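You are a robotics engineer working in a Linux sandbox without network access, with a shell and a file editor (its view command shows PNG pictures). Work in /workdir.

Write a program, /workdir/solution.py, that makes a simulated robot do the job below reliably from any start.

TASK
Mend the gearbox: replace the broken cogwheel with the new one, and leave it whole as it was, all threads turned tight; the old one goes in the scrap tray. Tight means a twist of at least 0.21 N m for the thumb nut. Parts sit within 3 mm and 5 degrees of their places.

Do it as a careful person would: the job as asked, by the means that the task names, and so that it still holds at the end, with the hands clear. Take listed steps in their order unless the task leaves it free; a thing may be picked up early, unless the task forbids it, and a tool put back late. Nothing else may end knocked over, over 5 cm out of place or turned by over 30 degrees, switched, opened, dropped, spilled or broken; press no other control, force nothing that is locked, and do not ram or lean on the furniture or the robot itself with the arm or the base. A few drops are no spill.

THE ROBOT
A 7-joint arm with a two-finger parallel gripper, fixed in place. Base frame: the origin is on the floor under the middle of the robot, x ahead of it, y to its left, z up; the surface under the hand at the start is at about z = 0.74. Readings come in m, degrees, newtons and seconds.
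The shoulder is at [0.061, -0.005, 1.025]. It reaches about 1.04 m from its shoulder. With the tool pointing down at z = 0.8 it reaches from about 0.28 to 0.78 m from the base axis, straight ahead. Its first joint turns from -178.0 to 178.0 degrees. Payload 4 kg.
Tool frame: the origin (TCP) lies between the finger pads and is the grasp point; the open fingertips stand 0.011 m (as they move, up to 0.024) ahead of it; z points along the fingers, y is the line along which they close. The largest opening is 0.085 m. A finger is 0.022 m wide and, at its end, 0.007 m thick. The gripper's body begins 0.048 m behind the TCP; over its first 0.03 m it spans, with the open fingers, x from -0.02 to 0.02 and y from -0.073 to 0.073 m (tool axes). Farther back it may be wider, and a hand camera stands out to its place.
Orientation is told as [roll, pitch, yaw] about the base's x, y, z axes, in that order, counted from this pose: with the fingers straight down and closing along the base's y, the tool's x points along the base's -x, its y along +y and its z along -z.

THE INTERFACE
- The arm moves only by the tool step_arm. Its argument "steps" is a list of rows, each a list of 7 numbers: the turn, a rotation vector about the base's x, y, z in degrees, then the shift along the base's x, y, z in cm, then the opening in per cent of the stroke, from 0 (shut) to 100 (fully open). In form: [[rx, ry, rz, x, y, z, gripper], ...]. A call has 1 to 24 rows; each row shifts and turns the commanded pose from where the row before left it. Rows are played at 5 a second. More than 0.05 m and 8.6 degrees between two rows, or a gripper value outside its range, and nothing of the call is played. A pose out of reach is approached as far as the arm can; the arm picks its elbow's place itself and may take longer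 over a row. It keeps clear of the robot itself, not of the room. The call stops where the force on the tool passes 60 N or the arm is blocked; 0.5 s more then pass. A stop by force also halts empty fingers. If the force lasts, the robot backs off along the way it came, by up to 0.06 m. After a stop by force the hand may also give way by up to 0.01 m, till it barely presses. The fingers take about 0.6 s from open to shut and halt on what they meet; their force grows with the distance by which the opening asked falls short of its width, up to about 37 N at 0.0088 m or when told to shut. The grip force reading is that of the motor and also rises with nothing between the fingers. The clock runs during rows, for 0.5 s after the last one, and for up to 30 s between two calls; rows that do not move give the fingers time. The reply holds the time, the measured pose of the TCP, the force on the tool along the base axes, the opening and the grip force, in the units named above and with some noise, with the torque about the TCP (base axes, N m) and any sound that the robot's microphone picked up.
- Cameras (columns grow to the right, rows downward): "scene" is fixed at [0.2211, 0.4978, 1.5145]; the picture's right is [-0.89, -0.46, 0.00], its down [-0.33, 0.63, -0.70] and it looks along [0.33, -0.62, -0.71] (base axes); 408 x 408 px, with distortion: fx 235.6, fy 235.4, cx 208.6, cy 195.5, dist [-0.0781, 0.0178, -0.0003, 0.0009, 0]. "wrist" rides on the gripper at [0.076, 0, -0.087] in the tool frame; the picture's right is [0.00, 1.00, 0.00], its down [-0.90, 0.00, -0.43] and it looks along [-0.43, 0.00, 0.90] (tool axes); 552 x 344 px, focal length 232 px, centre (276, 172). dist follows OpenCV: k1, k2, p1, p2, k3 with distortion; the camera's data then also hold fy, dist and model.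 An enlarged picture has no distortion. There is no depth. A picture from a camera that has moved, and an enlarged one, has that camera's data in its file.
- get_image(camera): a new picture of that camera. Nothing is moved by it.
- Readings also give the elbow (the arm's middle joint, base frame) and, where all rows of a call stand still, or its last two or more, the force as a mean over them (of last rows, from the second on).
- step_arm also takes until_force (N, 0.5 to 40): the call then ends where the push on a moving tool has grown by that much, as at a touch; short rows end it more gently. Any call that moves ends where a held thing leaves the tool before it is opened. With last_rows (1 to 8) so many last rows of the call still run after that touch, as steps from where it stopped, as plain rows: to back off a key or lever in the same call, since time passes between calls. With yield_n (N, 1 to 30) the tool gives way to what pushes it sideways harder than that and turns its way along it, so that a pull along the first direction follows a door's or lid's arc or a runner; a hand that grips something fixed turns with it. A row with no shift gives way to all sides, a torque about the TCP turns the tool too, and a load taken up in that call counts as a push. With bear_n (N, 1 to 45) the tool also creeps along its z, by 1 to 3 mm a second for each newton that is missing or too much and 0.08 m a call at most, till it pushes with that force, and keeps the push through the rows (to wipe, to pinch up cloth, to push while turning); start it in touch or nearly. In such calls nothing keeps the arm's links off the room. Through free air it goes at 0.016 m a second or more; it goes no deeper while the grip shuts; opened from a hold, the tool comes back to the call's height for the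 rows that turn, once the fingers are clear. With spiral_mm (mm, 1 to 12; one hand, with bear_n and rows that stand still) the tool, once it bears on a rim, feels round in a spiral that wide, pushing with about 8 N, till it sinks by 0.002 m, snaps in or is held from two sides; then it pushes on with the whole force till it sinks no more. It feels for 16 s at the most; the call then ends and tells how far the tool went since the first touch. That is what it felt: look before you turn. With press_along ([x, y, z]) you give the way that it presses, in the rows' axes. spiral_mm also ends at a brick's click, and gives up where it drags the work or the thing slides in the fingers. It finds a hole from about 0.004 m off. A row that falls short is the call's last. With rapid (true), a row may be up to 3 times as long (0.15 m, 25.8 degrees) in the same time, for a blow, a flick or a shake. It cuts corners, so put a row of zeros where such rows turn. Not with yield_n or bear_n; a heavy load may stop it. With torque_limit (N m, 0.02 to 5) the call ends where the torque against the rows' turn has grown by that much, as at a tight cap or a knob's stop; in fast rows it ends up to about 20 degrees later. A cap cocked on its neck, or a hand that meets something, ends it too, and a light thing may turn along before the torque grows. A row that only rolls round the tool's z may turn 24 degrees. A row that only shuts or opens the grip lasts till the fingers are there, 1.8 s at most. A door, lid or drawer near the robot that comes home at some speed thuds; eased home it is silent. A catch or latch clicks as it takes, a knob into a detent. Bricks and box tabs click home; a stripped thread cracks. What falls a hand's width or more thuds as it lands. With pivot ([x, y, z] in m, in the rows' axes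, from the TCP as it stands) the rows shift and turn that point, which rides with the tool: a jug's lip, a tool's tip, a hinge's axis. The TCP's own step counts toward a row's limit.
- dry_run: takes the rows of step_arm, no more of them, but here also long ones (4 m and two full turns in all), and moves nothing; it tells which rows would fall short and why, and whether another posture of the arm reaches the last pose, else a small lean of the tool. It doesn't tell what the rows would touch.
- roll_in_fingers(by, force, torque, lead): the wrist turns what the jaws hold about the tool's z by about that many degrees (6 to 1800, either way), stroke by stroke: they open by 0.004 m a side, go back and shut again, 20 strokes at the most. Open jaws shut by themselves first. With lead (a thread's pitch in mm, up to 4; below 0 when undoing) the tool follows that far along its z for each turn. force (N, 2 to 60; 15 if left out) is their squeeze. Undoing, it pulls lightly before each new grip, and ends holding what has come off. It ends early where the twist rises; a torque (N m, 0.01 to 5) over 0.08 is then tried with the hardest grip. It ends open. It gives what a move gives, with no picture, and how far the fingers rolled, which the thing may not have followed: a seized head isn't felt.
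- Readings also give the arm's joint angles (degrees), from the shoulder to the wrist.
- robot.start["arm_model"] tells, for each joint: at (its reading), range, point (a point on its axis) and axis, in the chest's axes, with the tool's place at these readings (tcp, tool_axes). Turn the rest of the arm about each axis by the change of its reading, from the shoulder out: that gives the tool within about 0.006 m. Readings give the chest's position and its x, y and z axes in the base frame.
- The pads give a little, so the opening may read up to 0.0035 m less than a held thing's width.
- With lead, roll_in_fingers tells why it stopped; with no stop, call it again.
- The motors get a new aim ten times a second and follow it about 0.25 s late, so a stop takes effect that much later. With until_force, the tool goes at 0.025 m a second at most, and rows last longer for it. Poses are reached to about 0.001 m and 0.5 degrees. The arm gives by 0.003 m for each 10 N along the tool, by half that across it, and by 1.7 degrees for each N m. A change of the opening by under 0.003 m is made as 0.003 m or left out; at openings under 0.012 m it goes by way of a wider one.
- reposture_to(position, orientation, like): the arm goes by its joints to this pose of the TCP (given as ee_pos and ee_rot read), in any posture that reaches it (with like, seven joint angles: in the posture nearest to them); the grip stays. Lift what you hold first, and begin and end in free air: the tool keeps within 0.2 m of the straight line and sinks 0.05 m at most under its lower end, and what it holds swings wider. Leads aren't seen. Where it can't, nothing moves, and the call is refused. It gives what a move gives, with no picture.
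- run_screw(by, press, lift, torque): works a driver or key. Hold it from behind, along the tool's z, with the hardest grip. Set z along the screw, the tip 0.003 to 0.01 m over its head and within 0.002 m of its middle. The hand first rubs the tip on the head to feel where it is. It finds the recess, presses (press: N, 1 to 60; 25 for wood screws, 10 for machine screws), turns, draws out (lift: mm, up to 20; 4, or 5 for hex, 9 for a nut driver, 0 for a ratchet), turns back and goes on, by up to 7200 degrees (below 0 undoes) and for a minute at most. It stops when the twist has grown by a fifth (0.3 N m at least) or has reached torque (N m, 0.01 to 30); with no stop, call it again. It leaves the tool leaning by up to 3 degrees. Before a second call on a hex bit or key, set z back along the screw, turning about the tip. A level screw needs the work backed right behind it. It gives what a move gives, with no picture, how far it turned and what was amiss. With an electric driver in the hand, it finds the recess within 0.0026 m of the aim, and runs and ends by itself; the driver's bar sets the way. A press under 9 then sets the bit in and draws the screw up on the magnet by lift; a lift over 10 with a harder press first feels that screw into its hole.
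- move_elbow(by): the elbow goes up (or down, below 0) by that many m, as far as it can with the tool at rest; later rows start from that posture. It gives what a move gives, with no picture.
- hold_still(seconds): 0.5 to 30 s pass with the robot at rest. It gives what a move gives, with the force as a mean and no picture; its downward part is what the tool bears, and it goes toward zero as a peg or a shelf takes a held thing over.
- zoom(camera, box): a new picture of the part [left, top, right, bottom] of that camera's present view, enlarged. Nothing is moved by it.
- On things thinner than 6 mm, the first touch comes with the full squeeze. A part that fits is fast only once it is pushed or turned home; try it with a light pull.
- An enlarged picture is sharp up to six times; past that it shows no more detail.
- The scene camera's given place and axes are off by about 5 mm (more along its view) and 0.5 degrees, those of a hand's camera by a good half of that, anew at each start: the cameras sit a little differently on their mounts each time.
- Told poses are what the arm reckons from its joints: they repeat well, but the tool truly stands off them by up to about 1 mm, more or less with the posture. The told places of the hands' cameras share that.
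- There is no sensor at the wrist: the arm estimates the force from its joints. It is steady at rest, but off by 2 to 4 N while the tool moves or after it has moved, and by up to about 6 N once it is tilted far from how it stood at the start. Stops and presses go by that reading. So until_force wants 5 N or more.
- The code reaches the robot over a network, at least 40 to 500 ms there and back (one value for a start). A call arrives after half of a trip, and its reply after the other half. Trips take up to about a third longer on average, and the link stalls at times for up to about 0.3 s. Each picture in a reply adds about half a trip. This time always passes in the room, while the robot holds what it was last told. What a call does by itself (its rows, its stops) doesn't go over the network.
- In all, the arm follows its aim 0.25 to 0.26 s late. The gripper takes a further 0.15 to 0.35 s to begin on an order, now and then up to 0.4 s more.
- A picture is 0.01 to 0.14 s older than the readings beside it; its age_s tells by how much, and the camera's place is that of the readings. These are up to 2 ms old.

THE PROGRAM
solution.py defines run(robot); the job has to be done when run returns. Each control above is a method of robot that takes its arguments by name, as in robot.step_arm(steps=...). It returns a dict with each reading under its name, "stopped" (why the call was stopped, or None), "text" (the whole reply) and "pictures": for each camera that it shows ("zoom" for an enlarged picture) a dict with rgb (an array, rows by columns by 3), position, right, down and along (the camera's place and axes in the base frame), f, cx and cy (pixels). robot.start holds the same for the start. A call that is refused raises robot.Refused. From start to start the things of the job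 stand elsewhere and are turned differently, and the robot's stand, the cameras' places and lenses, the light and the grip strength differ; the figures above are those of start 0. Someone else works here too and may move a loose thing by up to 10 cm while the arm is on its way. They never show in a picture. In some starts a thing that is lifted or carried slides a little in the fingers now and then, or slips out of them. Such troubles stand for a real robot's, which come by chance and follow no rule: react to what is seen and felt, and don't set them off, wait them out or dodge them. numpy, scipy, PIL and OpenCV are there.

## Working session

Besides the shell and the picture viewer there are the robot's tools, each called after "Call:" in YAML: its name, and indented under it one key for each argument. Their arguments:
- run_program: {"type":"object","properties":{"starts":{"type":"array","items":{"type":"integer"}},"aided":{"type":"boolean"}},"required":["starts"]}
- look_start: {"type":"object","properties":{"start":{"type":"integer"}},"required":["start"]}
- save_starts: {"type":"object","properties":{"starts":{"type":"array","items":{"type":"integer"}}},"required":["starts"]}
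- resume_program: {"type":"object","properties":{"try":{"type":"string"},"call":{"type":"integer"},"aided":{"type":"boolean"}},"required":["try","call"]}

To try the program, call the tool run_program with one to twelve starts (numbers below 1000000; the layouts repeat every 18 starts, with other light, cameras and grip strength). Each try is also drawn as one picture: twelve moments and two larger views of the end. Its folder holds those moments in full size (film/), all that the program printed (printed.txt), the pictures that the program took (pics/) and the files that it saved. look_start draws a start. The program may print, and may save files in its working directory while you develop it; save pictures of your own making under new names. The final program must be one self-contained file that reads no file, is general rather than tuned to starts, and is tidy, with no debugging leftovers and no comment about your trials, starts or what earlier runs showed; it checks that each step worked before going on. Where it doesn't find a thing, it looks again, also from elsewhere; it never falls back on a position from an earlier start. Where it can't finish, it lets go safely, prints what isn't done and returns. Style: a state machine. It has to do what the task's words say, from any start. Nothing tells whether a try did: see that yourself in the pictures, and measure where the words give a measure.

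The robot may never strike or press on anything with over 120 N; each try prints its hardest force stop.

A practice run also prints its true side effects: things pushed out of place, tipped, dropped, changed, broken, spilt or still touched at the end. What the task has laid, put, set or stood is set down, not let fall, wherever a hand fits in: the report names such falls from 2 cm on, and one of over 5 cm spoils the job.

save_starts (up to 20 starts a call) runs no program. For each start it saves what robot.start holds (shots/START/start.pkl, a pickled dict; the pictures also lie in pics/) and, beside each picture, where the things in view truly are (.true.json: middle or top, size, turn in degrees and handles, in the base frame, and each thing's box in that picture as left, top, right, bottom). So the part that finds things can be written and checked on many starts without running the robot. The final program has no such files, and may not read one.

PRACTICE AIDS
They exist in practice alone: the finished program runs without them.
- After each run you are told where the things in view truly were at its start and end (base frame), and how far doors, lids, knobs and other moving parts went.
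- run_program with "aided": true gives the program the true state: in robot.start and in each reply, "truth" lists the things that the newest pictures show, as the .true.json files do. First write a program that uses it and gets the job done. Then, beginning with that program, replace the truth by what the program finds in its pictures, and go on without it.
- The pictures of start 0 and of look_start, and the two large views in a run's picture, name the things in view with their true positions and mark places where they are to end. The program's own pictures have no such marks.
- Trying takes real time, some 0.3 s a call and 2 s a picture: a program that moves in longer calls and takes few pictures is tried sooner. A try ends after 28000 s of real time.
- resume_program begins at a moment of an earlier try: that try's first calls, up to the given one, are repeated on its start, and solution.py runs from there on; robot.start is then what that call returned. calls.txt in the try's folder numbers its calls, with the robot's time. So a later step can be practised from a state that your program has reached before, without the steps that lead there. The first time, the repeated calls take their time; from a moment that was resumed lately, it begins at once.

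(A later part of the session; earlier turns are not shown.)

```bash
cd /workdir; cat src/d_fit.py; cat debug_tail.py; cat brief.py
```

```text
def fit(views, edges, pose, freedom, mount=None, reaches=(2.0, 1.2, 0.8, 0.6)):
    """Draws a shape's edges onto those in the pictures.

    `freedom` gives how far the pose may be off along its axes (mm) and about them (degrees), 0 for fixed.
    With `mount`, the camera's seat is solved for as well, and is changed in place.
    """
    spread = np.r_[freedom, MOUNT_SPREAD * (mount is not None)]
    free = np.flatnonzero(spread)
    x = np.r_[np.zeros(6), np.zeros(6) if mount is None else mount]

    def posed(x):
        if mount is not None:
            for view in views:
                view.seat(x[6:])
        return pose @ Pose(x[:3] * MM, turn(x[3:6]))

    def misses(x):
        now = posed(x)
        points = now.at + edges[:, :3] @ now.axes.T
        return np.concatenate([np.sum((view.project(points[index]) - found) * across, axis=1) * size / MM
                               for view, (index, found, across, _, size) in traces])

    for reach in reaches:
        now = posed(x)
        traces = [(view, view.trace(edges, now, reach * MM)) for view in views]
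        traces = [pair for pair in traces if pair[1] is not None]
        if not traces:
            return Pose(pose.at, pose.axes)
        weight = np.concatenate([t[3] for _, t in traces])
        grain = np.maximum(np.concatenate([t[4] for _, t in traces]) / MM * 0.5, 0.3)
        for _ in range(3):
            miss = misses(x)
            slope = np.stack([(misses(x + 0.01 * np.eye(12)[k]) - miss) / 0.01 for k in free], axis=1)
            w = weight / (1 + (miss / np.maximum(grain, reach / 3)) ** 2) ** 2 / (2 * grain) ** 2
            x[free] -= np.linalg.solve(slope.T @ (slope * w[:, None]) + np.diag(spread[free] ** -2.0),
                                       slope.T @ (miss * w) + x[free] / spread[free] ** 2)
    result = posed(x)
    result.count = max(len(weight), 0.15 * len(edges))
    result.score = float(np.sum(weight * (np.abs(misses(x)) < 1.4 * grain)) / result.count)
    if mount is not None:
        mount[:] = x[6:]
    return result


def candidates(view, edges, near, radius, yaws, cell, count=1):
    """The poses within `radius` of `near`, on its level, at which most edges lie on edges of the picture."""
    view, edges = view.within(near), edges[edges[:, 6] != BELOW]
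    extent = int(np.linalg.norm(edges[:, :2], axis=1).max() / cell) + 2
    half = int(radius / cell) + 1
    steps = np.arange(-half - extent, half + extent + 1) * cell
    total = np.zeros((len(yaws), 2 * half + 1, 2 * half + 1), np.float32)
    for z in np.unique(edges[:, 2]):
        field = edge_field(*view.plan(steps, steps, z))
        for k, yaw in enumerate(yaws):
            points, normals, shown = view.showing(edges[edges[:, 2] == z], Pose(np.zeros(3), spin(yaw)))
            total[k] += match(field, points[shown, :2] / cell, normals[shown, :2], extent)
    best, which = total.max(axis=0), total.argmax(axis=0)
    poses = []
    for _ in range(count):
        row, column = np.unravel_index(np.argmax(best), best.shape)
        poses.append(near @ Pose(np.array([column - half, row - half, 0]) * cell, spin(yaws[which[row, column]]),
                                 best[row, column] / len(edges)))
        cv2.circle(best, (int(column), int(row)), max(3, int(0.01 / cell)), -1e9, -1)
    return poses


def tints(colours, white):
    relative = np.log((colours + 0.02) / (white + 0.02))
    return relative[..., 0] - relative[..., 1], relative[..., 2] - relative[..., 1], colours.mean(axis=-1)


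def has_colour(colours, shape, white):
    values = np.stack(tints(colours, white), axis=-1)
    return np.all((values >= shape.colour[::2]) & (values <= shape.colour[1::2]), axis=-1)


def colour_share(view, shape, pose, white):
    """The share of the shape's face that shows its colour."""
    pixels = view.project(pose.at + shape.face[:, :3] @ pose.axes.T)
    pixels = pixels[view.sees(pixels)]
    if len(pixels) < 0.2 * len(shape.face):
        return 0.0
    return float(np.mean(has_colour(view.read(view.smooth, pixels), shape, white)))


def silhouette(view, shape, white):
    """The picture in two tones: the shape's colour, and that of the table."""
    tone = np.exp([np.mean(shape.colour[:2]), 0, np.mean(shape.colour[2:4])])
    other = copy(view)
    other.rgb = np.where(has_colour(view.smooth, shape, white)[..., None], tone * white, white).astype(np.float32)
    other.smooth = cv2.GaussianBlur(other.rgb, (0, 0), 0.8)
    return other


def yaws_to_try(shape, cell, turned=180):
    pace = np.degrees(1.5 * cell / shape.radius)
    if 2 * turned >= shape.period:
        return np.linspace(0, shape.period, int(shape.period / pace) + 1, endpoint=False)
    return np.arange(-int(turned / pace), int(turned / pace) + 1) * pace


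def sightings(views, shape, white):
    """Places on the table where a thing of this shape and colour may stand, the likeliest first."""
    found = []
    for view in views:
        view = silhouette(view, shape, white) if shape.plain else view
        below = Pose([max(view.tool.at[0], 0.6), view.tool.at[1], TABLE])
        for pose in candidates(view, shape.edges, below, 0.26, yaws_to_try(shape, shape.cell), shape.cell, 8):
            pose.score *= colour_share(view, shape, pose, white)
            found.append(pose)
    kept = []
    for pose in sorted(found, key=lambda pose: -pose.score):
        if pose.score > shape.faintest and all(np.linalg.norm(pose.at - k.at) > shape.radius / 2 for k in kept):
            kept.append(pose)
    return kept


def locate(view, shape, near, radius, white, turned=6.5, loose=0.0):
    """The exact pose of a thing within `radius` of `near`, or None. With `loose` its height and tilt are free."""
    view = silhouette(view, shape, white) if shape.plain else view
    cell = shape.cell * (0.5 if radius < 0.02 else 1.0)
    reaches = [max(k * cell / MM, 0.6) for k in (1.5, 1.0, 0.6, 0.4)]
    freedom = [5, 5, loose, loose, loose, 3 * (shape.period > 0)]
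    guesses = [near, *candidates(view, shape.edges, near, radius, yaws_to_try(shape, cell, turned), cell, 3)]
    poses = [fit([view], shape.edges, guess, freedom, reaches=reaches)
             for guess in guesses if colour_share(view, shape, guess, white) > 0.4]
    best = max(poses, key=lambda pose: pose.score, default=None)
    return best if best and best.score > shape.least else None


def stances(pace, steepest):
    """Turns that tip a thing in all directions, about `pace` apart, by up to `steepest`."""
    turns = []
    for slope in np.linspace(0, steepest, int(steepest / pace) + 1):
        count = max(1, round(360 * np.sin(np.radians(slope)) / pace))
        turns += [slope * spin(360 * k / count)[:, 0] for k in range(count)]
    return turn(turns)


def mark_places(views, shape, near, radius, white, count):
    """The points in space round `near` where all views agree that they show the shape's mark."""
    mark = shape.mark - np.r_[shape.middle, 0, 0, 0, 0]
    steps = np.arange(-radius, radius, 2 * MM)
    grid = np.stack(np.meshgrid(near[0] + steps, near[1] + steps, TABLE + np.arange(4, 125, 2) * MM), axis=-1)
    votes = np.zeros((2, *grid.shape[:3]), np.float32)
    for view in views:
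        likeness = np.zeros(view.clear.shape, np.float32)
        for height in (0.005, 0.04, 0.075):
            middle = at_height(near, TABLE + height)
            pixels, normals, shown = view.outline(mark, Pose(middle, stances(22, shape.steepest)))
            offsets = pixels - view.project(middle)
            extent = int(np.abs(offsets).max()) + 1
            field = np.pad(view.field, ((extent, extent), (extent, extent), (0, 0)))
            for k in range(len(shown)):
                agreement = match(field, offsets[k, shown[k]], normals[k, shown[k]], extent)
                likeness = np.maximum(likeness, agreement / np.float32(max(shown[k].sum(), 20)))
        coloured = has_colour(view.smooth, shape, white).astype(np.float32)
        within, around = (cv2.GaussianBlur(coloured, (0, 0), float(k * shape.radius / view.pixel_size(near)))
                          for k in (0.4, 1.5))
        pixels = view.project(grid).reshape(len(steps), -1, 2)
        for tally, weight in zip(votes, (within * (1.1 - around), within)):
            tally += view.read(likeness * weight ** 2, pixels).reshape(tally.shape)
    for k in range(count):
        place = grid[np.unravel_index(np.argmax(votes[k % 2]), grid.shape[:3])]
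        votes[:, np.linalg.norm(grid - place, axis=-1) < 0.014] = 0
        yield place


def rough_poses(views, shape, near, white):
    """For each place of the shape's mark round `near`, the few poses that agree best with the views."""
    edges = (shape.edges - np.r_[shape.middle, 0, 0, 0, 0])[::3 if shape.period else 2]
    tips = stances(5 if 0 < shape.period < 360 else 9, shape.steepest)
    turns = np.concatenate([tips @ spin(yaw) for yaw in yaws_to_try(shape, 1.2 * shape.cell)])
    shifts = (np.array(list(np.ndindex(3, 3, 3))) - 1) * [1.5, 1.5, 3.0] * MM
    for place in mark_places(views, shape, near, 0.13, white, 12):
        support, count = np.zeros((len(turns), len(shifts))), 10
        for view in views:
            pixels, normals, shown = view.outline(edges, Pose(place, turns))
            pixels, wanted = pixels.astype(np.float32), (doubled(normals) * shown[..., None]).astype(np.float32)
            count += shown.sum(axis=1, keepdims=True)
            for k, shift in enumerate((view.project(place + shifts) - view.project(place)).astype(np.float32)):
                support[:, k] += np.einsum('tpc,tpc->t', view.read(view.field, pixels + shift), wanted)
        support /= count
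        for _ in range(3):
            which, k = np.unravel_index(np.argmax(support), support.shape)
            support[turns[:, :, 2] @ turns[which, :, 2] > 0.97] = -np.inf
            yield Pose(place + shifts[k] - turns[which] @ shape.middle, turns[which])
    if shape.underside:
        yield from (pose @ shape.over for pose in rough_poses(views, shape.underside, near, white))


def fallen(views, shape, guesses, white):
    """The guesses at how a thing lies, either way up, that the views bear out; the likeliest first."""
    def exact(pose):
        return fit(views, shape.edges, pose, [5, 5, 5, 15, 15, 3 * (shape.period > 0)], reaches=(2.5, 2, 1.5, 1, 0.8))

    def evidence(pose):
        return (pose.score - 0.4) * pose.count

    found = [exact(pose) for pose in guesses]
    if shape.over:
        found += [exact(pose @ shape.over) for pose in found if evidence(pose) > 10]
    found = [pose for pose in found
             if pose.score > 0.48 and evidence(pose) > 45 and pose.at[2] + shape.lowest(pose.axes) > TABLE - 2.8 * MM
             and np.median([colour_share(view, shape, pose, white) for view in views]) > 0.4]
    return [levelled(shape, pose) for pose in sorted(found, key=evidence, reverse=True)]


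def levelled(shape, pose):
    """Takes a thing that is all but level as level, and one that all but stands on the table as standing on it."""
    if np.radians(pose.slope) * shape.radius > 2 * MM:
        return pose
    foot = pose.at + pose.axes @ shape.middle - spin(pose.yaw) @ shape.middle
    return Pose(foot if foot[2] > TABLE + 3 * MM else at_height(foot, TABLE), spin(pose.yaw), pose.score, pose.count)


import pickle as _pk, time as _time, traceback as _tb
_LOG=open('log.txt','w'); _PICS=[]
def _log(*a): print(*a,file=_LOG,flush=True)
def _r(x,k=1): return np.round(np.asarray(x,float),k).tolist()
def _extra(r):
    std=('t:','ee_','wrist_f','ft_','width','gripper_f','joint','elbow','chest','taken','mean force')
    return [l[:90].replace('the force on the tool changed by as much as was asked; the commanded pose now lies','TOUCH')[:90] for l in r['text'].split('\n') if not l.startswith(std)] or ''
class _Spy:
    def __init__(s,r): s._r=r; s.n=0; s.truth=r.start.get('truth'); s.job=None
    def __getattr__(s,k):
        f=getattr(s._r,k)
        if k in ('start','Refused'): return f
        def g(**kw):
            s.n+=1; r=f(**kw)
            if r.get('pictures'):
                s.truth=r.get('truth'); h=s.job.hand
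                _PICS.append(dict(n=s.n,kind=k,reading={q:h.reading[q] for q in ('ee_pos','ee_rot','width','t')},mount=h.mount.copy(),truth=s.truth,hold=s.job.hold and (s.job.hold.at,s.job.hold.axes),part=s.job.part and s.job.part.name,state=getattr(s.job,'_st',''),white=s.job.bench and s.job.bench.white))
                p=s.job.part
                _log('    #%d %s'%(s.n,k),[(t['centre'],t['yaw'],t['tilt']) for t in s.truth or [] if p and 'centre' in t and t['name']==p.name.replace('new ','')])
            else:
                h=s.job.hand
                _log('    #%d %s'%(s.n,len(kw['steps']) if k=='step_arm' else k),r['t'],r['ee_pos'],'e',_r((np.array(r['ee_pos'])-h.aim)*1000),r['ee_rot'],'F',_r(r['wrist_force'],0),'w',r['width'],r['gripper_force'],'j',_r([r['joint angles'][i] for i in (2,3,6)],0),_extra(r))
            return r
        return g
_locate=locate; _quiet=[0]
def locate(view,shape,near,radius,white,turned=6.5,loose=0.0):
    if _quiet[0]: return _locate(view,shape,near,radius,white,turned,loose)
    p=_locate(view,replace(shape,least=0.0),near,radius,white,turned,loose)
    _log('      locate',p and (_r(p.at,4),'d',_r((p.at-near.at)*1000),'yaw',round(p.yaw,1),'slope',round(p.slope),'s',round(p.score,2)))
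    return p if p and p.score>shape.least else None
_fallen=fallen
def fallen(*a):
    r=_fallen(*a); _log('      fallen',[(_r(p.point(0,a[1].height*500),3),round(p.slope),round(p.score,2),round((p.score-.4)*p.count)) for p in r[:3]]); return r
_choose=Job.choose
def _chs(self,options,about,rise,t):
    r=_choose(self,options,about,rise,t)
    if r is None: _log('      choose None')
    else:
        y,tl=yaw_and_tilt(r.axes,self.hand.easy_yaw(r.at)); h=(r.inverse@self.part.lies) if rise==STAND_OFF else None
        _log('      choose','yaw%+.0f'%(y-self.hand.easy_yaw(r.at)),'tilt%.0f'%np.linalg.norm(tl),'cam%+.1f'%r.axes[2,0],'sw%.0f'%(180-h.slope) if h else 'slope%.0f'%(r@self.hold).slope,'room%.0f'%(1000*clearance(r.at+hand_points(self.width*MM)@r.axes.T,self.solids(self.part))))
    return r
Job.choose=_chs
_fit=fit
def fit(views,edges,pose,freedom,*a,**k):
    r=_fit(views,edges,pose,freedom,*a,**k)
    if freedom==[3,3,0,0,0,1]: _log('      plate',round(r.score,2),_r((r.at-pose.at)*1000))
    return r
_sightings=sightings
def sightings(*a,**k):
    r=_sightings(*a,**k); _log('      sightings',[(_r(p.at,3),round(float(p.score),2)) for p in r[:4]]); return r
def _wrap(name):
    f=getattr(Job,name)
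    def g(self,*a):
        self._st=name; _log('==',name,self.part and self.part.name,self.hand.reading['t'],'call',self.robot.n,*a); r=f(self,*a)
        if name=='calibrate': _log('   gearbox',_r(self.gearbox.at,4),round(self.gearbox.yaw,2),round(self.gearbox.score,2),'mount',_r(self.hand.mount,2))
        if name=='plan': _log('   spots',[(p.name,_r(s.at[:2],3),round(s.yaw)) for p,s in self.spots.items()])
        return r
    g.__name__=name; setattr(Job,name,g)
for _n in 'survey calibrate plan approach search grasp miss drag tip unscrew lift recover park regrip scrap insert screw tighten press release inspect give_up'.split(): _wrap(_n)
_ch=Job.check_hold
def _check(self):
    _quiet[0]=1; r=_ch(self); _quiet[0]=0; _log('      hold',r,_r(self.hold.at*1000),_r(np.degrees(self.hold.axes[:2,2])),'s%.2f'%self.hold.score); return r
Job.check_hold=_check
def run(robot):
    spy=_Spy(robot); job=spy.job=Job(spy)
    try: job.run()
    finally: _pk.dump(_PICS,open('pics.pkl','wb'))
import sys,re
def brief(run,full=False):
    L=open(f'/workdir/runs/{run}/log.txt').read().split('\n'); out=[]; seen={}
    for l in L:
        if l.startswith('=='):
            w=l.split(); st=w[1]; i=w.index('call'); part=' '.join(w[2:i-1]); out.append([st,part,w[i-1],w[i+1],' '.join(w[i+2:]),[]])
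        elif out and l.strip():
            t=l.strip()
            if t.startswith('locate'):
                m=re.search(r"'s', ([\d.]+)",t); out[-1][5].append('s'+m.group(1) if m else 'sNone')
            elif t.startswith('hold'): out[-1][5].append(t.replace('hold ','H').replace(' ',''))
            elif t.startswith('gearbox'): out[-1][5].append(t)
            elif t.startswith(('fallen','DROP','TRUE')): out[-1][5].append(re.sub(r'\),\(\[.*',')',t.replace(', ',',')).replace('.0,',',').replace('.0]',']'))
            elif t.startswith('choose') and not re.search(r'tilt[0-3] .*(sw|slope)[0-3] ',t): out[-1][5].append(t.replace('choose ','<')+'>')
            elif t.startswith('plate') and (float(t.split()[1])<0.3 or full): out[-1][5].append(t.replace(' ',''))
            elif t.startswith('sightings'): out[-1][5].append(t.replace(' ',''))
            elif t.startswith('#'):
                for k in ('left the tool','thud','crack','out of reach','blocked','passed','Refused','fingers rolled'):
                    if k in t: out[-1][5].append(t.split()[0]+':'+(k if k!='fingers rolled' else re.search(r"rolled: ([-\d.]+)",t).group(0)+('' if 'rose to the torque' in t else ' NOTIGHT')))
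    return out
if __name__=='__main__':
    full='-f' in sys.argv
    for run in [a for a in sys.argv[1:] if a[0]!='-']:
        o=brief(run.replace('runs/','')); print('#####',run,o[-1][2],'s',o[-1][3],'calls')
        odd=0
        for k,(st,part,t,c,x,ev) in enumerate(o):
            low=[e for e in ev if re.fullmatch(r's(None|0\.[0-6]\d?|0\.0)',e)]
            holds=[e for e in ev if e.startswith('H')]
            big=[h for h in holds if 'False' in h or max(abs(float(v)) for v in re.findall(r'-?\d+\.\d',h)[:2]+re.findall(r'-?\d+\.\d',h)[3:5])>3]
            flag=st in('search','recover','regrip','miss','give_up') or (low and st not in('scrap','inspect')) or len(holds)>1 or big or any(e[0] in '<Dp' for e in ev) or any(e[0]=='#' and ('rolled' not in e or 'NOT' in e) for e in ev) or (k and o[k-1][0]==st) or (st=='approach' and k and o[k-1][0]=='grasp')
            if flag or full: print(' ',st,part,t,'#'+c,x,' '.join(ev)[:330])
```

```bash
cd /workdir; python3 brief.py -f runs/030_start129 | cut -c1-200 | sed -n 1,100p
```

```text
##### runs/030_start129 1870.5 s 884 calls
  survey None 0.0 #0  
  calibrate None 12.5 #9  sightings[([0.708,0.168,0.74],0.23)] gearbox [0.7038, 0.1661, 0.74] -107.33 0.87 mount [-1.56, -0.97, 1.38, -0.09, 0.06, 0.03]
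  plan None 23.9 #15  sightings[([0.705,-0.167,0.74],0.44)] sightings[([0.53,0.411,0.74],0.78)]
  approach hand wheel 23.9 #15  
  grasp hand wheel 34.4 #18  s0.87
  lift hand wheel 42.5 #25  
  park hand wheel 44.9 #27  HTrue[0.4,0.1,23.7][-0.6,0.5]s0.91 s0.88
  approach thumb nut 62.0 #41  
  grasp thumb nut 64.7 #43  s0.93
  unscrew thumb nut 72.1 #50  
  lift thumb nut 204.8 #100  
  park thumb nut 206.6 #101  HTrue[0.9,0.1,27.6][-2.3,-0.6]s0.96 s0.89
  approach thumb nut 224.3 #115  
  grasp thumb nut 227.5 #117  s0.96
  unscrew thumb nut 235.6 #124  
  lift thumb nut 339.9 #168  
  park thumb nut 341.5 #169  HTrue[0.0,-0.0,26.8][-0.7,0.5]s0.97 s0.94
  approach bearing bar 358.3 #183  
  grasp bearing bar 361.9 #186  s0.97
  lift bearing bar 370.4 #193  
  park bearing bar 373.4 #195  HTrue[0.3,-0.2,24.6][-0.0,0.0]s0.75 s0.86
  approach output gear 391.1 #209  
  grasp output gear 393.2 #211  s0.91
  lift output gear 402.5 #218  
  park output gear 406.1 #220  HTrue[0.1,0.2,37.2][0.4,-0.2]s0.86 s0.94
  approach broken cogwheel 421.7 #233  
  grasp broken cogwheel 424.0 #235  s0.86
  lift broken cogwheel 432.7 #242  
  scrap broken cogwheel 436.7 #244  s0.81 HTrue[0.9,0.2,50.1][0.5,0.1]s0.87 s0.92 s0.67
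  approach new cogwheel 459.4 #262  s0.91
  grasp new cogwheel 464.2 #265  s0.9
  lift new cogwheel 473.6 #272  
  insert new cogwheel 477.6 #274  HTrue[0.6,0.2,50.1][0.4,-0.1]s0.90
  release new cogwheel 495.9 #288  s0.9
  approach output gear 502.3 #295  s0.94
  grasp output gear 504.4 #297  s0.88
  lift output gear 514.3 #304  
  insert output gear 517.9 #306  HTrue[-0.0,0.3,35.8][0.4,-0.0]s0.84
  release output gear 528.9 #315  s0.91
  approach bearing bar 533.8 #321  s0.84
  grasp bearing bar 536.9 #324  s0.92
  lift bearing bar 548.0 #331  
  insert bearing bar 551.4 #333  HTrue[-0.7,0.3,24.2][0.4,-0.5]s0.89
  release bearing bar 558.2 #339  s0.92
  approach thumb nut 563.0 #344  s0.95
  grasp thumb nut 565.3 #346  s0.99
  miss thumb nut 576.5 #353  
  search thumb nut 578.7 #355  fallen [([0.485,0.105,0.747],0,0.92,160) fallen [([0.485,0.105,0.747],0,0.95,171)
  approach thumb nut 625.6 #377  
  grasp thumb nut 630.7 #380  
  lift thumb nut 641.1 #386  
  insert thumb nut 644.2 #388  HTrue[1.0,0.2,25.2][-0.4,-0.1]s0.98
  screw thumb nut 653.1 #396  
  tighten thumb nut 781.6 #445  #446:rolled: 0.0
  release thumb nut 794.7 #447  s0.93
  search thumb nut 800.0 #452  fallen [([0.736,0.277,0.813],0,0.86,144) fallen [([0.736,0.277,0.813],0,0.91,162)
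  approach thumb nut 845.9 #473  <yaw+50 tilt4 cam+0.1 sw4 room3>
  grasp thumb nut 849.2 #474  <yaw+50 tilt4 cam+0.1 sw4 room3>
  unscrew thumb nut 856.6 #480  
  lift thumb nut 990.0 #530  
  insert thumb nut 991.7 #531  HTrue[-1.5,0.3,27.7][0.6,-1.2]s0.99
  screw thumb nut 1001.0 #539  
  tighten thumb nut 1128.7 #586  #587:rolled: 122.0
  release thumb nut 1147.5 #588  s0.93
  search thumb nut 1155.7 #594  fallen [([0.735,0.277,0.814],0,0.86,145) fallen [([0.735,0.277,0.814],0,0.93,165)
  approach thumb nut 1202.5 #614  <yaw+50 tilt4 cam+0.1 sw4 room4>
  grasp thumb nut 1206.9 #616  <yaw+50 tilt4 cam+0.1 sw4 room4>
  unscrew thumb nut 1215.5 #623  
  lift thumb nut 1351.9 #673  
  insert thumb nut 1353.5 #674  HTrue[-0.5,0.4,27.3][-0.9,-0.7]s1.00
  screw thumb nut 1363.9 #683  
  recover thumb nut 1424.3 #707  
  search thumb nut 1425.6 #708  fallen [([0.771,0.273,0.771],90,0.54,54)] fallen [([0.771,0.273,0.771],90,0.72,126)
  approach thumb nut 1467.8 #728  <yaw+3 tilt16 cam+0.2 sw100 room2>
  grasp thumb nut 1473.8 #730  <yaw+3 tilt16 cam+0.2 sw100 room2>
  lift thumb nut 1484.5 #737  
  insert thumb nut 1487.5 #739  
  regrip thumb nut 1487.5 #739  <yaw-139 tilt10 cam+0.2 slope90 room23>
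  search thumb nut 1506.7 #750  fallen [([0.605,0.295,0.754],89,0.75,126) fallen [([0.605,0.295,0.753],90,0.87,156)
  approach thumb nut 1547.2 #768  <yaw+44 tilt30 cam+0.5 sw60 room2>
  grasp thumb nut 1555.6 #772  <yaw+44 tilt30 cam+0.5 sw60 room2>
  lift thumb nut 1566.9 #778  
  insert thumb nut 1569.9 #780  
  regrip thumb nut 1569.9 #780  <yaw+86 tilt46 cam-0.7 slope14 room-8> s0.91 fallen [([0.598,0.301,0.747],0,0.95,173)
  approach thumb nut 1606.8 #806  s0.93
  grasp thumb nut 1615.0 #811  s0.97
  lift thumb nut 1625.7 #818  
  insert thumb nut 1628.7 #820  HTrue[1.2,-0.1,24.9][-0.6,1.2]s1.00
  screw thumb nut 1635.6 #827  
  tighten thumb nut 1764.6 #875  #876:rolled: 360.0 NOTIGHT #879:rolled: 360.0 NOTIGHT #882:rolled: 360.0 NOTIGHT
  give_up thumb nut 1870.5 #884 a thumb nut does not get tight 
```

```bash
cd /workdir; awk '/#388 /{p=1} p{print} /#452 /{exit}' runs/030_start129/log.txt | cut -c1-220; awk '/#820 /{p=1} p{print} /#884 /{exit}' runs/030_start129/log.txt | cut -c1-250 | awk 'NR<30 || NR>55'
```

```text
    #388 4 644.2 [0.4857, 0.1054, 0.8628] e [0.3, 0.1, 0.2] [-0.2, 0.0, -107.3] F [1.0, -1.0, -1.0] w 0.0268 46.4 j [-39.0, 102.0, 33.0] 
== insert thumb nut 644.2 call 388
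    #389 8 646.9 [0.7379, 0.2767, 0.8614] e [-0.3, 0.5, -1.2] [2.4, 1.8, -107.2] F [2.0, 0.0, -1.0] w 0.0268 45.5 j [-31.0, 12.0, 47.0] 
    #390 2 647.9 [0.7388, 0.2759, 0.8634] e [0.6, -0.3, 0.8] [2.3, 1.9, -107.3] F [1.0, -0.0, -1.0] w 0.0268 45.3 j [-31.0, 11.0, 48.0] 
    #391 2 648.9 [0.7383, 0.2759, 0.8631] e [0.1, -0.3, 0.5] [2.7, 2.2, -107.3] F [1.0, 0.0, -1.0] w 0.0268 45.7 j [-31.0, 15.0, 46.0] 
    #392 get_image [([0.74, 0.277, 0.845], 180.0, 4), ([0.56, -0.114, 0.747], -120.0, 0)]
      plate 1.0 [-0.1, -0.2, 0.0]
    #393 zoom [([0.739, 0.277, 0.845], 180.0, 4), ([0.56, -0.114, 0.747], -120.0, 0)]
      hold True [1.0, 0.2, 25.2] [-0.4, -0.1] s0.98
    #394 2 650.3 [0.7371, 0.2746, 0.8437] e [0.3, -0.3, -0.5] [1.9, 1.8, -107.3] F [1.0, -0.0, -2.0] w 0.0268 45.5 j [-31.0, 15.0, 46.0] 
    #395 4 651.8 [0.7373, 0.2754, 0.8385] e [0.5, 0.5, 13.4] [1.8, 1.9, -107.3] F [3.0, -0.0, -0.0] w 0.0268 45.9 j [-31.0, 16.0, 46.0] ['stopped in row 4: the force on the tool changed by as much as was asked; the comma
    #396 3 653.1 [0.7373, 0.2753, 0.8384] e [0.5, 0.4, 13.3] [1.9, 2.0, -107.4] F [3.0, -0.0, 0.0] w 0.0268 45.2 j [-31.0, 17.0, 46.0] ['stopped in row 3: the force on the tool changed by as much as was asked; the comman
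== screw thumb nut 653.1 call 396
    #397 1 654.0 [0.7374, 0.2755, 0.8384] e [0.1, 0.2, -2.0] [1.9, 1.6, -107.4] F [6.0, 1.0, -3.0] w 0.0268 45.8 j [-30.0, 15.0, 46.0] 
    #398 5 656.3 [0.7354, 0.2767, 0.8376] e [-1.9, 1.4, -2.8] [1.2, -2.5, -7.9] F [2.0, 2.0, -1.0] w 0.0275 45.3 j [-45.0, 18.0, 142.0] 
    #399 1 657.3 [0.7365, 0.2762, 0.8378] e [-0.8, 0.9, 0.9] [1.6, -2.8, -7.9] F [1.0, 3.0, 2.0] w 0.0268 46.4 j [-46.0, 19.0, 142.0] 
    #400 13 663.1 [0.736, 0.2779, 0.8357] e [-1.3, 2.6, -0.2] [-1.1, -3.3, 52.3] F [0.0, 3.0, 0.0] w 0.0268 45.1 j [46.0, 23.0, -141.0] 
    #401 1 663.9 [0.736, 0.2779, 0.8357] e [-1.3, 2.6, -1.7] [-1.1, -3.3, 52.3] F [1.0, 3.0, -1.0] w 0.0265 46.0 j [46.0, 23.0, -141.0] 
    #402 2 664.9 [0.736, 0.2779, 0.8358] e [-1.3, 2.6, -5.1] [-1.0, -3.3, 52.2] F [2.0, 3.0, -6.0] w 0.0265 45.8 j [46.0, 23.0, -141.0] 
    #403 1 665.7 [0.736, 0.2779, 0.8358] e [-1.3, 2.6, -1.6] [-1.0, -3.3, 52.3] F [1.0, 3.0, -1.0] w 0.0265 45.9 j [46.0, 23.0, -141.0] 
    #404 1 667.2 [0.7361, 0.2779, 0.8359] e [-1.2, 2.6, -1.5] [-1.1, -3.3, 52.2] F [1.0, -1.0, 0.0] w 0.0364 0.1 j [46.0, 23.0, -141.0] 
    #405 13 673.0 [0.7372, 0.2742, 0.8364] e [-0.1, -1.1, -1.0] [1.8, -2.6, -7.8] F [1.0, -0.0, 1.0] w 0.0364 0.1 j [-29.0, 20.0, 145.0] 
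    #406 2 674.0 [0.7364, 0.2755, 0.8398] e [-1.1, -0.4, -0.6] [1.1, -2.6, -7.9] F [1.0, -0.0, -0.0] w 0.0364 0.1 j [-29.0, 17.0, 145.0] 
    #407 2 675.0 [0.7375, 0.2756, 0.8405] e [0.0, -0.3, 0.1] [1.5, -2.2, -7.9] F [1.0, 0.0, -0.0] w 0.0364 0.1 j [-29.0, 16.0, 146.0] 
    #408 1 676.2 [0.7377, 0.2765, 0.8407] e [0.2, 0.6, 0.3] [1.2, -1.9, -7.9] F [2.0, 2.0, -1.0] w 0.0281 45.7 j [-29.0, 12.0, 147.0] 
    #409 13 682.1 [0.7353, 0.2768, 0.8397] e [-2.2, 0.9, 0.3] [-0.9, -1.9, 51.9] F [-6.0, -0.0, 0.0] w 0.0268 45.9 j [45.0, 16.0, -144.0] 
    #410 1 683.5 [0.7354, 0.2768, 0.8399] e [-2.1, 0.9, 0.5] [-0.9, -1.9, 51.7] F [1.0, 0.0, -0.0] w 0.0356 0.0 j [45.0, 16.0, -144.0] 
    #411 13 689.6 [0.7381, 0.2757, 0.8392] e [0.6, -0.2, -0.2] [1.2, -2.0, -7.7] F [0.0, 1.0, -1.0] w 0.0356 0.1 j [-26.0, 13.0, 147.0] 
    #412 2 690.6 [0.7382, 0.2756, 0.8394] e [0.7, -0.3, 0.0] [1.2, -2.1, -7.8] F [0.0, 1.0, -1.0] w 0.0356 0.1 j [-26.0, 13.0, 147.0] 
    #413 1 691.9 [0.7383, 0.2763, 0.8399] e [0.8, 0.4, 0.5] [1.4, -2.1, -7.8] F [1.0, 2.0, -0.0] w 0.0281 46.2 j [-26.0, 13.0, 147.0] 
    #414 13 697.8 [0.7356, 0.2772, 0.8384] e [-1.9, 1.3, 0.1] [-0.8, -1.9, 52.0] F [-4.0, 0.0, -1.0] w 0.0268 45.6 j [46.0, 15.0, -144.0] 
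    #415 1 699.3 [0.7355, 0.2773, 0.8384] e [-2.0, 1.4, 0.1] [-0.9, -1.9, 51.8] F [1.0, -1.0, -1.0] w 0.0356 0.0 j [45.0, 16.0, -144.0] 
    #416 13 705.2 [0.7381, 0.2758, 0.8376] e [0.6, -0.1, -0.7] [1.3, -2.1, -7.6] F [1.0, -0.0, -1.0] w 0.0356 0.1 j [-26.0, 14.0, 147.0] 
    #417 2 706.2 [0.7381, 0.2759, 0.8381] e [0.6, -0.0, -0.2] [1.2, -2.2, -7.8] F [2.0, -1.0, -1.0] w 0.0356 0.1 j [-26.0, 14.0, 147.0] 
    #418 1 707.5 [0.7382, 0.2766, 0.8382] e [0.7, 0.7, -0.1] [1.3, -2.2, -7.8] F [2.0, 1.0, -0.0] w 0.0281 46.4 j [-26.0, 14.0, 147.0] 
    #419 13 713.3 [0.7353, 0.2771, 0.837] e [-2.2, 1.2, -0.3] [-1.0, -2.1, 52.0] F [-3.0, 2.0, 1.0] w 0.0268 45.9 j [46.0, 17.0, -144.0] 
    #420 1 715.0 [0.7353, 0.277, 0.837] e [-2.2, 1.1, -0.3] [-1.0, -2.0, 51.8] F [1.0, -0.0, 1.0] w 0.0356 0.0 j [46.0, 17.0, -144.0] 
    #421 13 721.0 [0.738, 0.2758, 0.8366] e [0.5, -0.1, -0.7] [1.4, -2.0, -7.9] F [1.0, 0.0, -1.0] w 0.0356 0.2 j [-24.0, 14.0, 147.0] 
    #422 2 722.0 [0.738, 0.2758, 0.8365] e [0.5, -0.1, -0.8] [1.4, -2.0, -8.0] F [1.0, 0.0, -1.0] w 0.0356 0.1 j [-24.0, 14.0, 147.0] 
    #423 1 723.2 [0.7383, 0.2764, 0.8367] e [0.8, 0.5, -0.6] [1.4, -2.0, -8.0] F [2.0, 2.0, -0.0] w 0.0281 45.9 j [-24.0, 14.0, 147.0] 
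    #424 13 729.1 [0.7357, 0.2772, 0.8357] e [-1.8, 1.3, -0.6] [-0.9, -1.8, 52.0] F [-4.0, 0.0, -1.0] w 0.0268 46.3 j [46.0, 16.0, -144.0] 
    #425 1 730.8 [0.7357, 0.2772, 0.8357] e [-1.8, 1.3, -0.6] [-0.9, -1.8, 51.8] F [2.0, -0.0, -1.0] w 0.0356 0.0 j [46.0, 16.0, -144.0] 
    #426 13 736.7 [0.7386, 0.2752, 0.8348] e [1.1, -0.7, -1.5] [1.3, -2.1, -7.8] F [0.0, 1.0, -1.0] w 0.0356 0.0 j [-31.0, 14.0, 146.0] 
    #427 2 737.7 [0.7385, 0.2752, 0.835] e [1.0, -0.7, -1.3] [1.4, -2.0, -7.9] F [0.0, 1.0, -1.0] w 0.0356 0.2 j [-31.0, 14.0, 146.0] 
    #428 2 738.7 [0.7377, 0.2764, 0.8364] e [0.2, 0.5, 0.1] [1.4, -2.0, -7.9] F [1.0, 0.0, -0.0] w 0.0356 0.1 j [-31.0, 15.0, 146.0] 
    #429 1 739.9 [0.737, 0.2766, 0.8372] e [-0.5, 0.7, 0.9] [1.1, -2.1, -7.9] F [-2.0, 0.0, -0.0] w 0.0281 45.7 j [-30.0, 14.0, 146.0] 
    #430 13 745.9 [0.7349, 0.2765, 0.8361] e [-2.6, 0.6, 0.9] [-1.1, -1.7, 51.8] F [-7.0, -1.0, 2.0] w 0.0268 45.6 j [46.0, 16.0, -144.0] 
    #431 1 747.5 [0.7349, 0.2765, 0.836] e [-2.6, 0.6, 0.8] [-1.1, -1.7, 51.5] F [0.0, -0.0, -0.0] w 0.0356 0.0 j [46.0, 17.0, -144.0] 
    #432 13 753.5 [0.7371, 0.2759, 0.8349] e [-0.4, -0.0, -0.3] [0.9, -2.2, -7.6] F [1.0, 0.0, -1.0] w 0.0356 0.0 j [-30.0, 15.0, 146.0] 
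    #433 2 754.6 [0.7371, 0.2762, 0.8353] e [-0.4, 0.3, 0.1] [0.9, -2.2, -7.8] F [1.0, 0.0, -1.0] w 0.0356 0.0 j [-29.0, 15.0, 146.0] 
    #434 1 755.8 [0.737, 0.2768, 0.8356] e [-0.5, 0.9, 0.4] [1.0, -2.2, -7.8] F [1.0, 2.0, -0.0] w 0.0281 46.2 j [-29.0, 15.0, 146.0] 
    #435 13 761.8 [0.7349, 0.2766, 0.8345] e [-2.6, 0.7, 0.3] [-1.0, -1.9, 51.9] F [-4.0, -0.0, 2.0] w 0.0268 45.9 j [44.0, 18.0, -144.0] 
    #436 1 763.4 [0.7349, 0.2765, 0.8345] e [-2.6, 0.6, 0.3] [-1.0, -1.9, 51.6] F [0.0, -1.0, 0.0] w 0.0356 0.1 j [44.0, 18.0, -144.0] 
    #437 13 769.4 [0.7369, 0.2761, 0.8334] e [-0.6, 0.2, -0.8] [1.1, -2.0, -7.9] F [1.0, -1.0, -2.0] w 0.0356 0.0 j [-28.0, 15.0, 146.0] 
    #438 2 770.5 [0.7367, 0.2767, 0.8344] e [-0.8, 0.8, 0.2] [1.1, -2.0, -7.8] F [2.0, -1.0, -2.0] w 0.0356 0.1 j [-28.0, 15.0, 146.0] 
    #439 2 771.5 [0.7374, 0.2752, 0.8334] e [-0.1, -0.7, -0.8] [1.1, -2.0, -7.9] F [2.0, -1.0, -2.0] w 0.0356 0.0 j [-28.0, 15.0, 146.0] 
    #440 2 772.5 [0.738, 0.2764, 0.835] e [0.5, 0.5, 0.8] [1.4, -2.4, -7.9] F [2.0, -1.0, -2.0] w 0.0356 0.0 j [-28.0, 17.0, 146.0] 
    #441 1 773.7 [0.738, 0.2764, 0.835] e [0.0, 0.0, 0.0] [1.4, -2.4, -7.9] F [2.0, -1.0, -2.0] w 0.0281 45.7 j [-28.0, 17.0, 146.0] 
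    #442 9 777.9 [0.7377, 0.2754, 0.8347] e [-0.3, -1.0, 0.4] [-2.1, 1.9, 148.5] F [-1.0, -2.0, 2.0] w 0.0281 45.8 j [36.0, 19.0, -48.0] 
    #443 1 779.1 [0.7379, 0.2761, 0.8338] e [-0.1, -0.3, -0.5] [-2.5, 1.8, 148.2] F [1.0, 0.0, -0.0] w 0.036 0.1 j [35.0, 20.0, -48.0] 
    #444 3 780.6 [0.7385, 0.2762, 0.8338] e [0.5, -0.2, -0.5] [-0.1, 3.0, -157.7] F [1.0, -1.0, 0.0] w 0.036 0.1 j [-0.0, 18.0, 0.0] 
    #445 2 781.6 [0.7373, 0.2756, 0.8336] e [-0.2, -0.3, 0.1] [0.1, 2.5, -157.7] F [1.0, -1.0, 0.0] w 0.036 0.0 j [-0.0, 17.0, 0.0] 
== tighten thumb nut 781.6 call 445
    #446 roll_in_fingers 793.9 [0.737, 0.2774, 0.8332] e [-0.5, 1.5, -0.3] [-0.1, 2.5, -157.3] F [2.0, -1.0, 0.0] w 0.0409 0.0 j [-0.0, 17.0, 0.0] ['fingers rolled: 0.0', 'strokes: 2', 'stopped: the twist at the wrist ro
    #447 1 794.7 [0.737, 0.2774, 0.8332] e [0.0, 0.0, 0.0] [-0.1, 2.5, -157.3] F [2.0, -1.0, -0.0] w 0.0409 0.2 j [-0.0, 17.0, 0.0] 
== release thumb nut 794.7 call 447
    #448 1 796.0 [0.737, 0.2774, 0.8332] e [0.0, 0.0, 0.0] [-0.1, 2.5, -157.3] F [2.0, -1.0, 0.0] w 0.0436 0.1 j [-0.0, 17.0, 0.0] 
    #449 1 796.8 [0.7351, 0.2768, 0.8617] e [-0.7, -0.0, -1.5] [-0.2, 2.7, -157.3] F [2.0, -0.0, -2.0] w 0.0436 0.1 j [-0.0, 14.0, 1.0] 
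    #450 1 797.9 [0.7356, 0.277, 0.8719] e [-0.2, 0.2, -0.1] [-0.2, 3.1, -157.3] F [2.0, 1.0, -1.0] w 0.0436 0.1 j [-0.0, 13.0, 1.0] 
    #451 7 800.0 [0.7384, 0.2765, 0.8721] e [0.2, 0.3, 0.1] [2.7, 2.4, -106.9] F [0.0, -0.0, -0.0] w 0.0436 0.0 j [-4.0, 13.0, 51.0] 
    #452 zoom [([0.736, 0.277, 0.813], 132.0, 0), ([0.56, -0.114, 0.747], -120.0, 0)]
    #820 4 1628.7 [0.5976, 0.3011, 0.8627] e [-0.4, -0.2, 0.3] [0.0, -0.2, -107.4] F [1.0, -1.0, -1.0] w 0.0281 46.0 j [8.0, 62.0, 48.0] 
== insert thumb nut 1628.7 call 820
    #821 5 1630.5 [0.7384, 0.2759, 0.8616] e [0.2, -0.3, -0.8] [2.2, 1.6, -107.3] F [1.0, -1.0, -2.0] w 0.0281 45.9 j [8.0, 10.0, 51.0] 
    #822 get_image [([0.74, 0.277, 0.844], 164.0, 2), ([0.56, -0.114, 0.747], -120.0, 0)]
      plate 0.59 [-0.1, 0.8, 0.0]
    #823 zoom [([0.739, 0.277, 0.844], 164.0, 2), ([0.56, -0.114, 0.747], -120.0, 0)]
      hold True [1.2, -0.1, 24.9] [-0.6, 1.2] s1.00
    #824 2 1631.9 [0.7367, 0.2749, 0.8429] e [-0.1, -0.2, -1.0] [2.5, 0.4, -107.3] F [0.0, 0.0, -3.0] w 0.0281 46.0 j [8.0, 15.0, 51.0] 
    #825 2 1632.9 [0.7366, 0.2749, 0.8444] e [-0.2, -0.2, 0.5] [2.6, 0.4, -107.3] F [-0.0, -0.0, -2.0] w 0.0281 45.8 j [8.0, 14.0, 51.0] 
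    #826 4 1634.4 [0.7361, 0.2759, 0.8392] e [-0.7, 0.8, 14.3] [2.5, 0.4, -107.3] F [0.0, -0.0, -1.0] w 0.0281 45.9 j [8.0, 15.0, 51.0] ['stopped in row 4: the force on the tool changed by as much as was asked; the commanded pos']
    #827 3 1635.6 [0.7368, 0.2757, 0.8393] e [0.0, 0.6, 14.4] [2.7, 0.7, -107.3] F [0.0, -1.0, -1.0] w 0.0281 45.6 j [8.0, 16.0, 51.0] ['stopped in row 3: the force on the tool changed by as much as was asked; the commanded pos']
== screw thumb nut 1635.6 call 827
    #828 1 1636.5 [0.7367, 0.2756, 0.8413] e [-0.1, -0.1, 0.0] [2.6, 0.7, -107.2] F [0.0, -0.0, -2.0] w 0.0281 46.1 j [8.0, 16.0, 51.0] 
    #829 5 1638.8 [0.7369, 0.2749, 0.8409] e [0.1, -0.8, -0.4] [0.1, -2.9, -8.0] F [1.0, 0.0, -1.0] w 0.0281 46.1 j [-28.0, 16.0, 145.0] 
    #830 1 1639.6 [0.737, 0.2755, 0.8396] e [0.2, -0.2, 1.8] [0.2, -3.0, -8.2] F [0.0, 0.0, 2.0] w 0.0281 45.9 j [-28.0, 16.0, 145.0] 
    #831 13 1645.4 [0.7368, 0.2746, 0.8389] e [0.0, -1.1, 2.1] [-2.3, -1.6, 51.9] F [-0.0, -1.0, 4.0] w 0.0281 45.5 j [47.0, 18.0, -143.0] 
    #832 1 1646.2 [0.7368, 0.2747, 0.8389] e [0.0, -1.0, 0.6] [-2.4, -1.7, 51.8] F [1.0, -1.0, 2.0] w 0.0281 45.6 j [47.0, 19.0, -143.0] 
    #833 2 1647.3 [0.7359, 0.2758, 0.8405] e [-0.9, 0.1, -1.3] [-2.3, -1.6, 52.1] F [1.0, -0.0, -2.0] w 0.0281 45.5 j [47.0, 18.0, -143.0] 
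    #834 1 1648.1 [0.7363, 0.2754, 0.8389] e [-0.5, -0.3, 0.6] [-2.3, -1.6, 52.2] F [0.0, -1.0, 0.0] w 0.0281 45.7 j [47.0, 19.0, -143.0] 
    #835 1 1649.5 [0.7363, 0.2756, 0.8378] e [-0.5, -0.1, -0.5] [-2.3, -1.6, 52.2] F [1.0, 0.0, -1.0] w 0.0364 0.1 j [47.0, 19.0, -143.0] 
    #836 13 1655.3 [0.7367, 0.2759, 0.8382] e [-0.1, 0.2, -0.1] [0.2, -2.8, -7.5] F [2.0, 0.0, 0.0] w 0.0364 0.0 j [-35.0, 16.0, 145.0] 
    #837 2 1656.3 [0.7367, 0.2757, 0.8398] e [-0.8, -0.2, -0.6] [1.0, -2.1, -7.8] F [2.0, 0.0, -0.0] w 0.0364 0.0 j [-35.0, 14.0, 145.0] 
    #838 2 1657.3 [0.7378, 0.2764, 0.8408] e [0.3, 0.5, 0.4] [1.0, -2.2, -7.8] F [1.0, 0.0, -0.0] w 0.0364 0.1 j [-35.0, 13.0, 146.0] 
    #839 1 1658.8 [0.7378, 0.2767, 0.8412] e [0.3, 0.8, 0.8] [1.0, -2.2, -7.8] F [2.0, 1.0, -1.0] w 0.0268 45.7 j [-35.0, 13.0, 146.0] 
    #840 13 1664.6 [0.7336, 0.2773, 0.8387] e [-3.9, 1.4, -0.7] [-0.6, -1.5, 51.9] F [-8.0, 1.0, 1.0] w 0.0265 45.6 j [43.0, 14.0, -145.0] 
    #841 1 1666.2 [0.7335, 0.2773, 0.8387] e [-4.0, 1.4, -0.7] [-0.6, -1.5, 51.8] F [1.0, 0.0, -0.0] w 0.0356 0.1 j [43.0, 15.0, -145.0] 
    #842 13 1672.3 [0.7383, 0.2755, 0.8394] e [0.8, -0.4, 0.0] [1.3, -2.2, -7.8] F [2.0, 1.0, 0.0] w 0.0356 0.0 j [-30.0, 14.0, 146.0] 
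    #843 2 1673.3 [0.7379, 0.2758, 0.8396] e [0.4, -0.1, 0.2] [1.3, -2.2, -8.0] F [2.0, 1.0, 0.0] w 0.0356 0.0 j [-30.0, 14.0, 146.0] 
    #844 1 1674.7 [0.7379, 0.2762, 0.8397] e [0.4, 0.3, 0.3] [1.4, -2.2, -8.0] F [2.0, 3.0, 1.0] w 0.0275 45.4 j [-30.0, 14.0, 146.0] 
    #871 1 1756.2 [0.7377, 0.2764, 0.8355] e [0.2, 0.5, 1.3] [1.6, -1.9, -7.8] F [3.0, 2.0, 1.0] w 0.0275 45.9 j [-21.0, 15.0, 147.0] 
    #872 9 1760.3 [0.7319, 0.2789, 0.8353] e [-5.6, 3.0, 1.8] [-1.5, 1.0, 148.0] F [-8.0, 2.0, 3.0] w 0.0268 45.7 j [34.0, 17.0, -49.0] 
    #873 1 1762.0 [0.7323, 0.2789, 0.8352] e [-5.2, 3.0, 1.7] [-1.4, 1.0, 147.8] F [0.0, 0.0, -1.0] w 0.0356 0.1 j [34.0, 17.0, -50.0] 
    #874 3 1763.6 [0.7372, 0.2761, 0.8333] e [-0.3, 0.2, -0.2] [0.1, 2.6, -157.5] F [2.0, 0.0, -0.0] w 0.0356 0.1 j [-1.0, 17.0, 0.0] 
    #875 2 1764.6 [0.7372, 0.2761, 0.8333] e [-0.3, 0.2, -0.2] [0.0, 2.6, -157.8] F [2.0, 1.0, -0.0] w 0.0356 0.1 j [-1.0, 17.0, 0.0] 
== tighten thumb nut 1764.6 call 875
    #876 roll_in_fingers 1798.3 [0.7334, 0.2774, 0.8358] e [-4.1, 1.5, 2.3] [0.3, 2.9, -157.9] F [1.0, 0.0, -0.0] w 0.0416 0.1 j [-1.0, 22.0, -1.0] ['fingers rolled: 360.0', 'strokes: 4']
    #877 1 1799.2 [0.7334, 0.2774, 0.8357] e [0.0, 0.0, -0.1] [0.3, 2.9, -157.9] F [1.0, 0.0, -0.0] w 0.0416 0.0 j [-1.0, 22.0, -1.0] 
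    #878 1 1800.0 [0.7377, 0.2759, 0.8336] e [0.2, -0.0, 0.1] [-0.2, 2.4, -157.9] F [2.0, 0.0, -0.0] w 0.0416 0.1 j [-1.0, 16.0, -0.0] 
    #879 roll_in_fingers 1833.5 [0.7321, 0.2777, 0.8364] e [-5.4, 1.8, 2.9] [-0.2, 2.5, -157.9] F [-0.0, -0.0, -1.0] w 0.0416 0.1 j [-2.0, 20.0, -1.0] ['fingers rolled: 360.0', 'strokes: 4']
    #880 1 1834.3 [0.7321, 0.2777, 0.8364] e [0.0, 0.0, 0.0] [-0.2, 2.5, -157.8] F [-0.0, -0.0, -1.0] w 0.0416 0.0 j [-2.0, 20.0, -1.0] 
    #881 1 1835.1 [0.7372, 0.2753, 0.8335] e [-0.3, -0.6, 0.0] [-0.2, 2.5, -157.9] F [0.0, 0.0, -1.0] w 0.0416 0.2 j [-2.0, 17.0, -0.0] 
    #882 roll_in_fingers 1868.9 [0.7332, 0.2779, 0.8343] e [-4.3, 2.0, 0.8] [-0.3, 2.5, -158.0] F [1.0, -1.0, -1.0] w 0.0416 0.0 j [-3.0, 19.0, -1.0] ['fingers rolled: 360.0', 'strokes: 4']
    #883 1 1869.7 [0.7333, 0.2779, 0.8345] e [0.1, 0.0, 0.2] [-0.2, 2.5, -158.0] F [1.0, -1.0, -1.0] w 0.0416 0.0 j [-3.0, 19.0, -1.0] 
    #884 1 1870.5 [0.7377, 0.2766, 0.8343] e [0.2, 0.7, 0.8] [0.2, 2.6, -158.0] F [1.0, -0.0, -2.0] w 0.0416 0.0 j [-3.0, 16.0, -1.0] 
```

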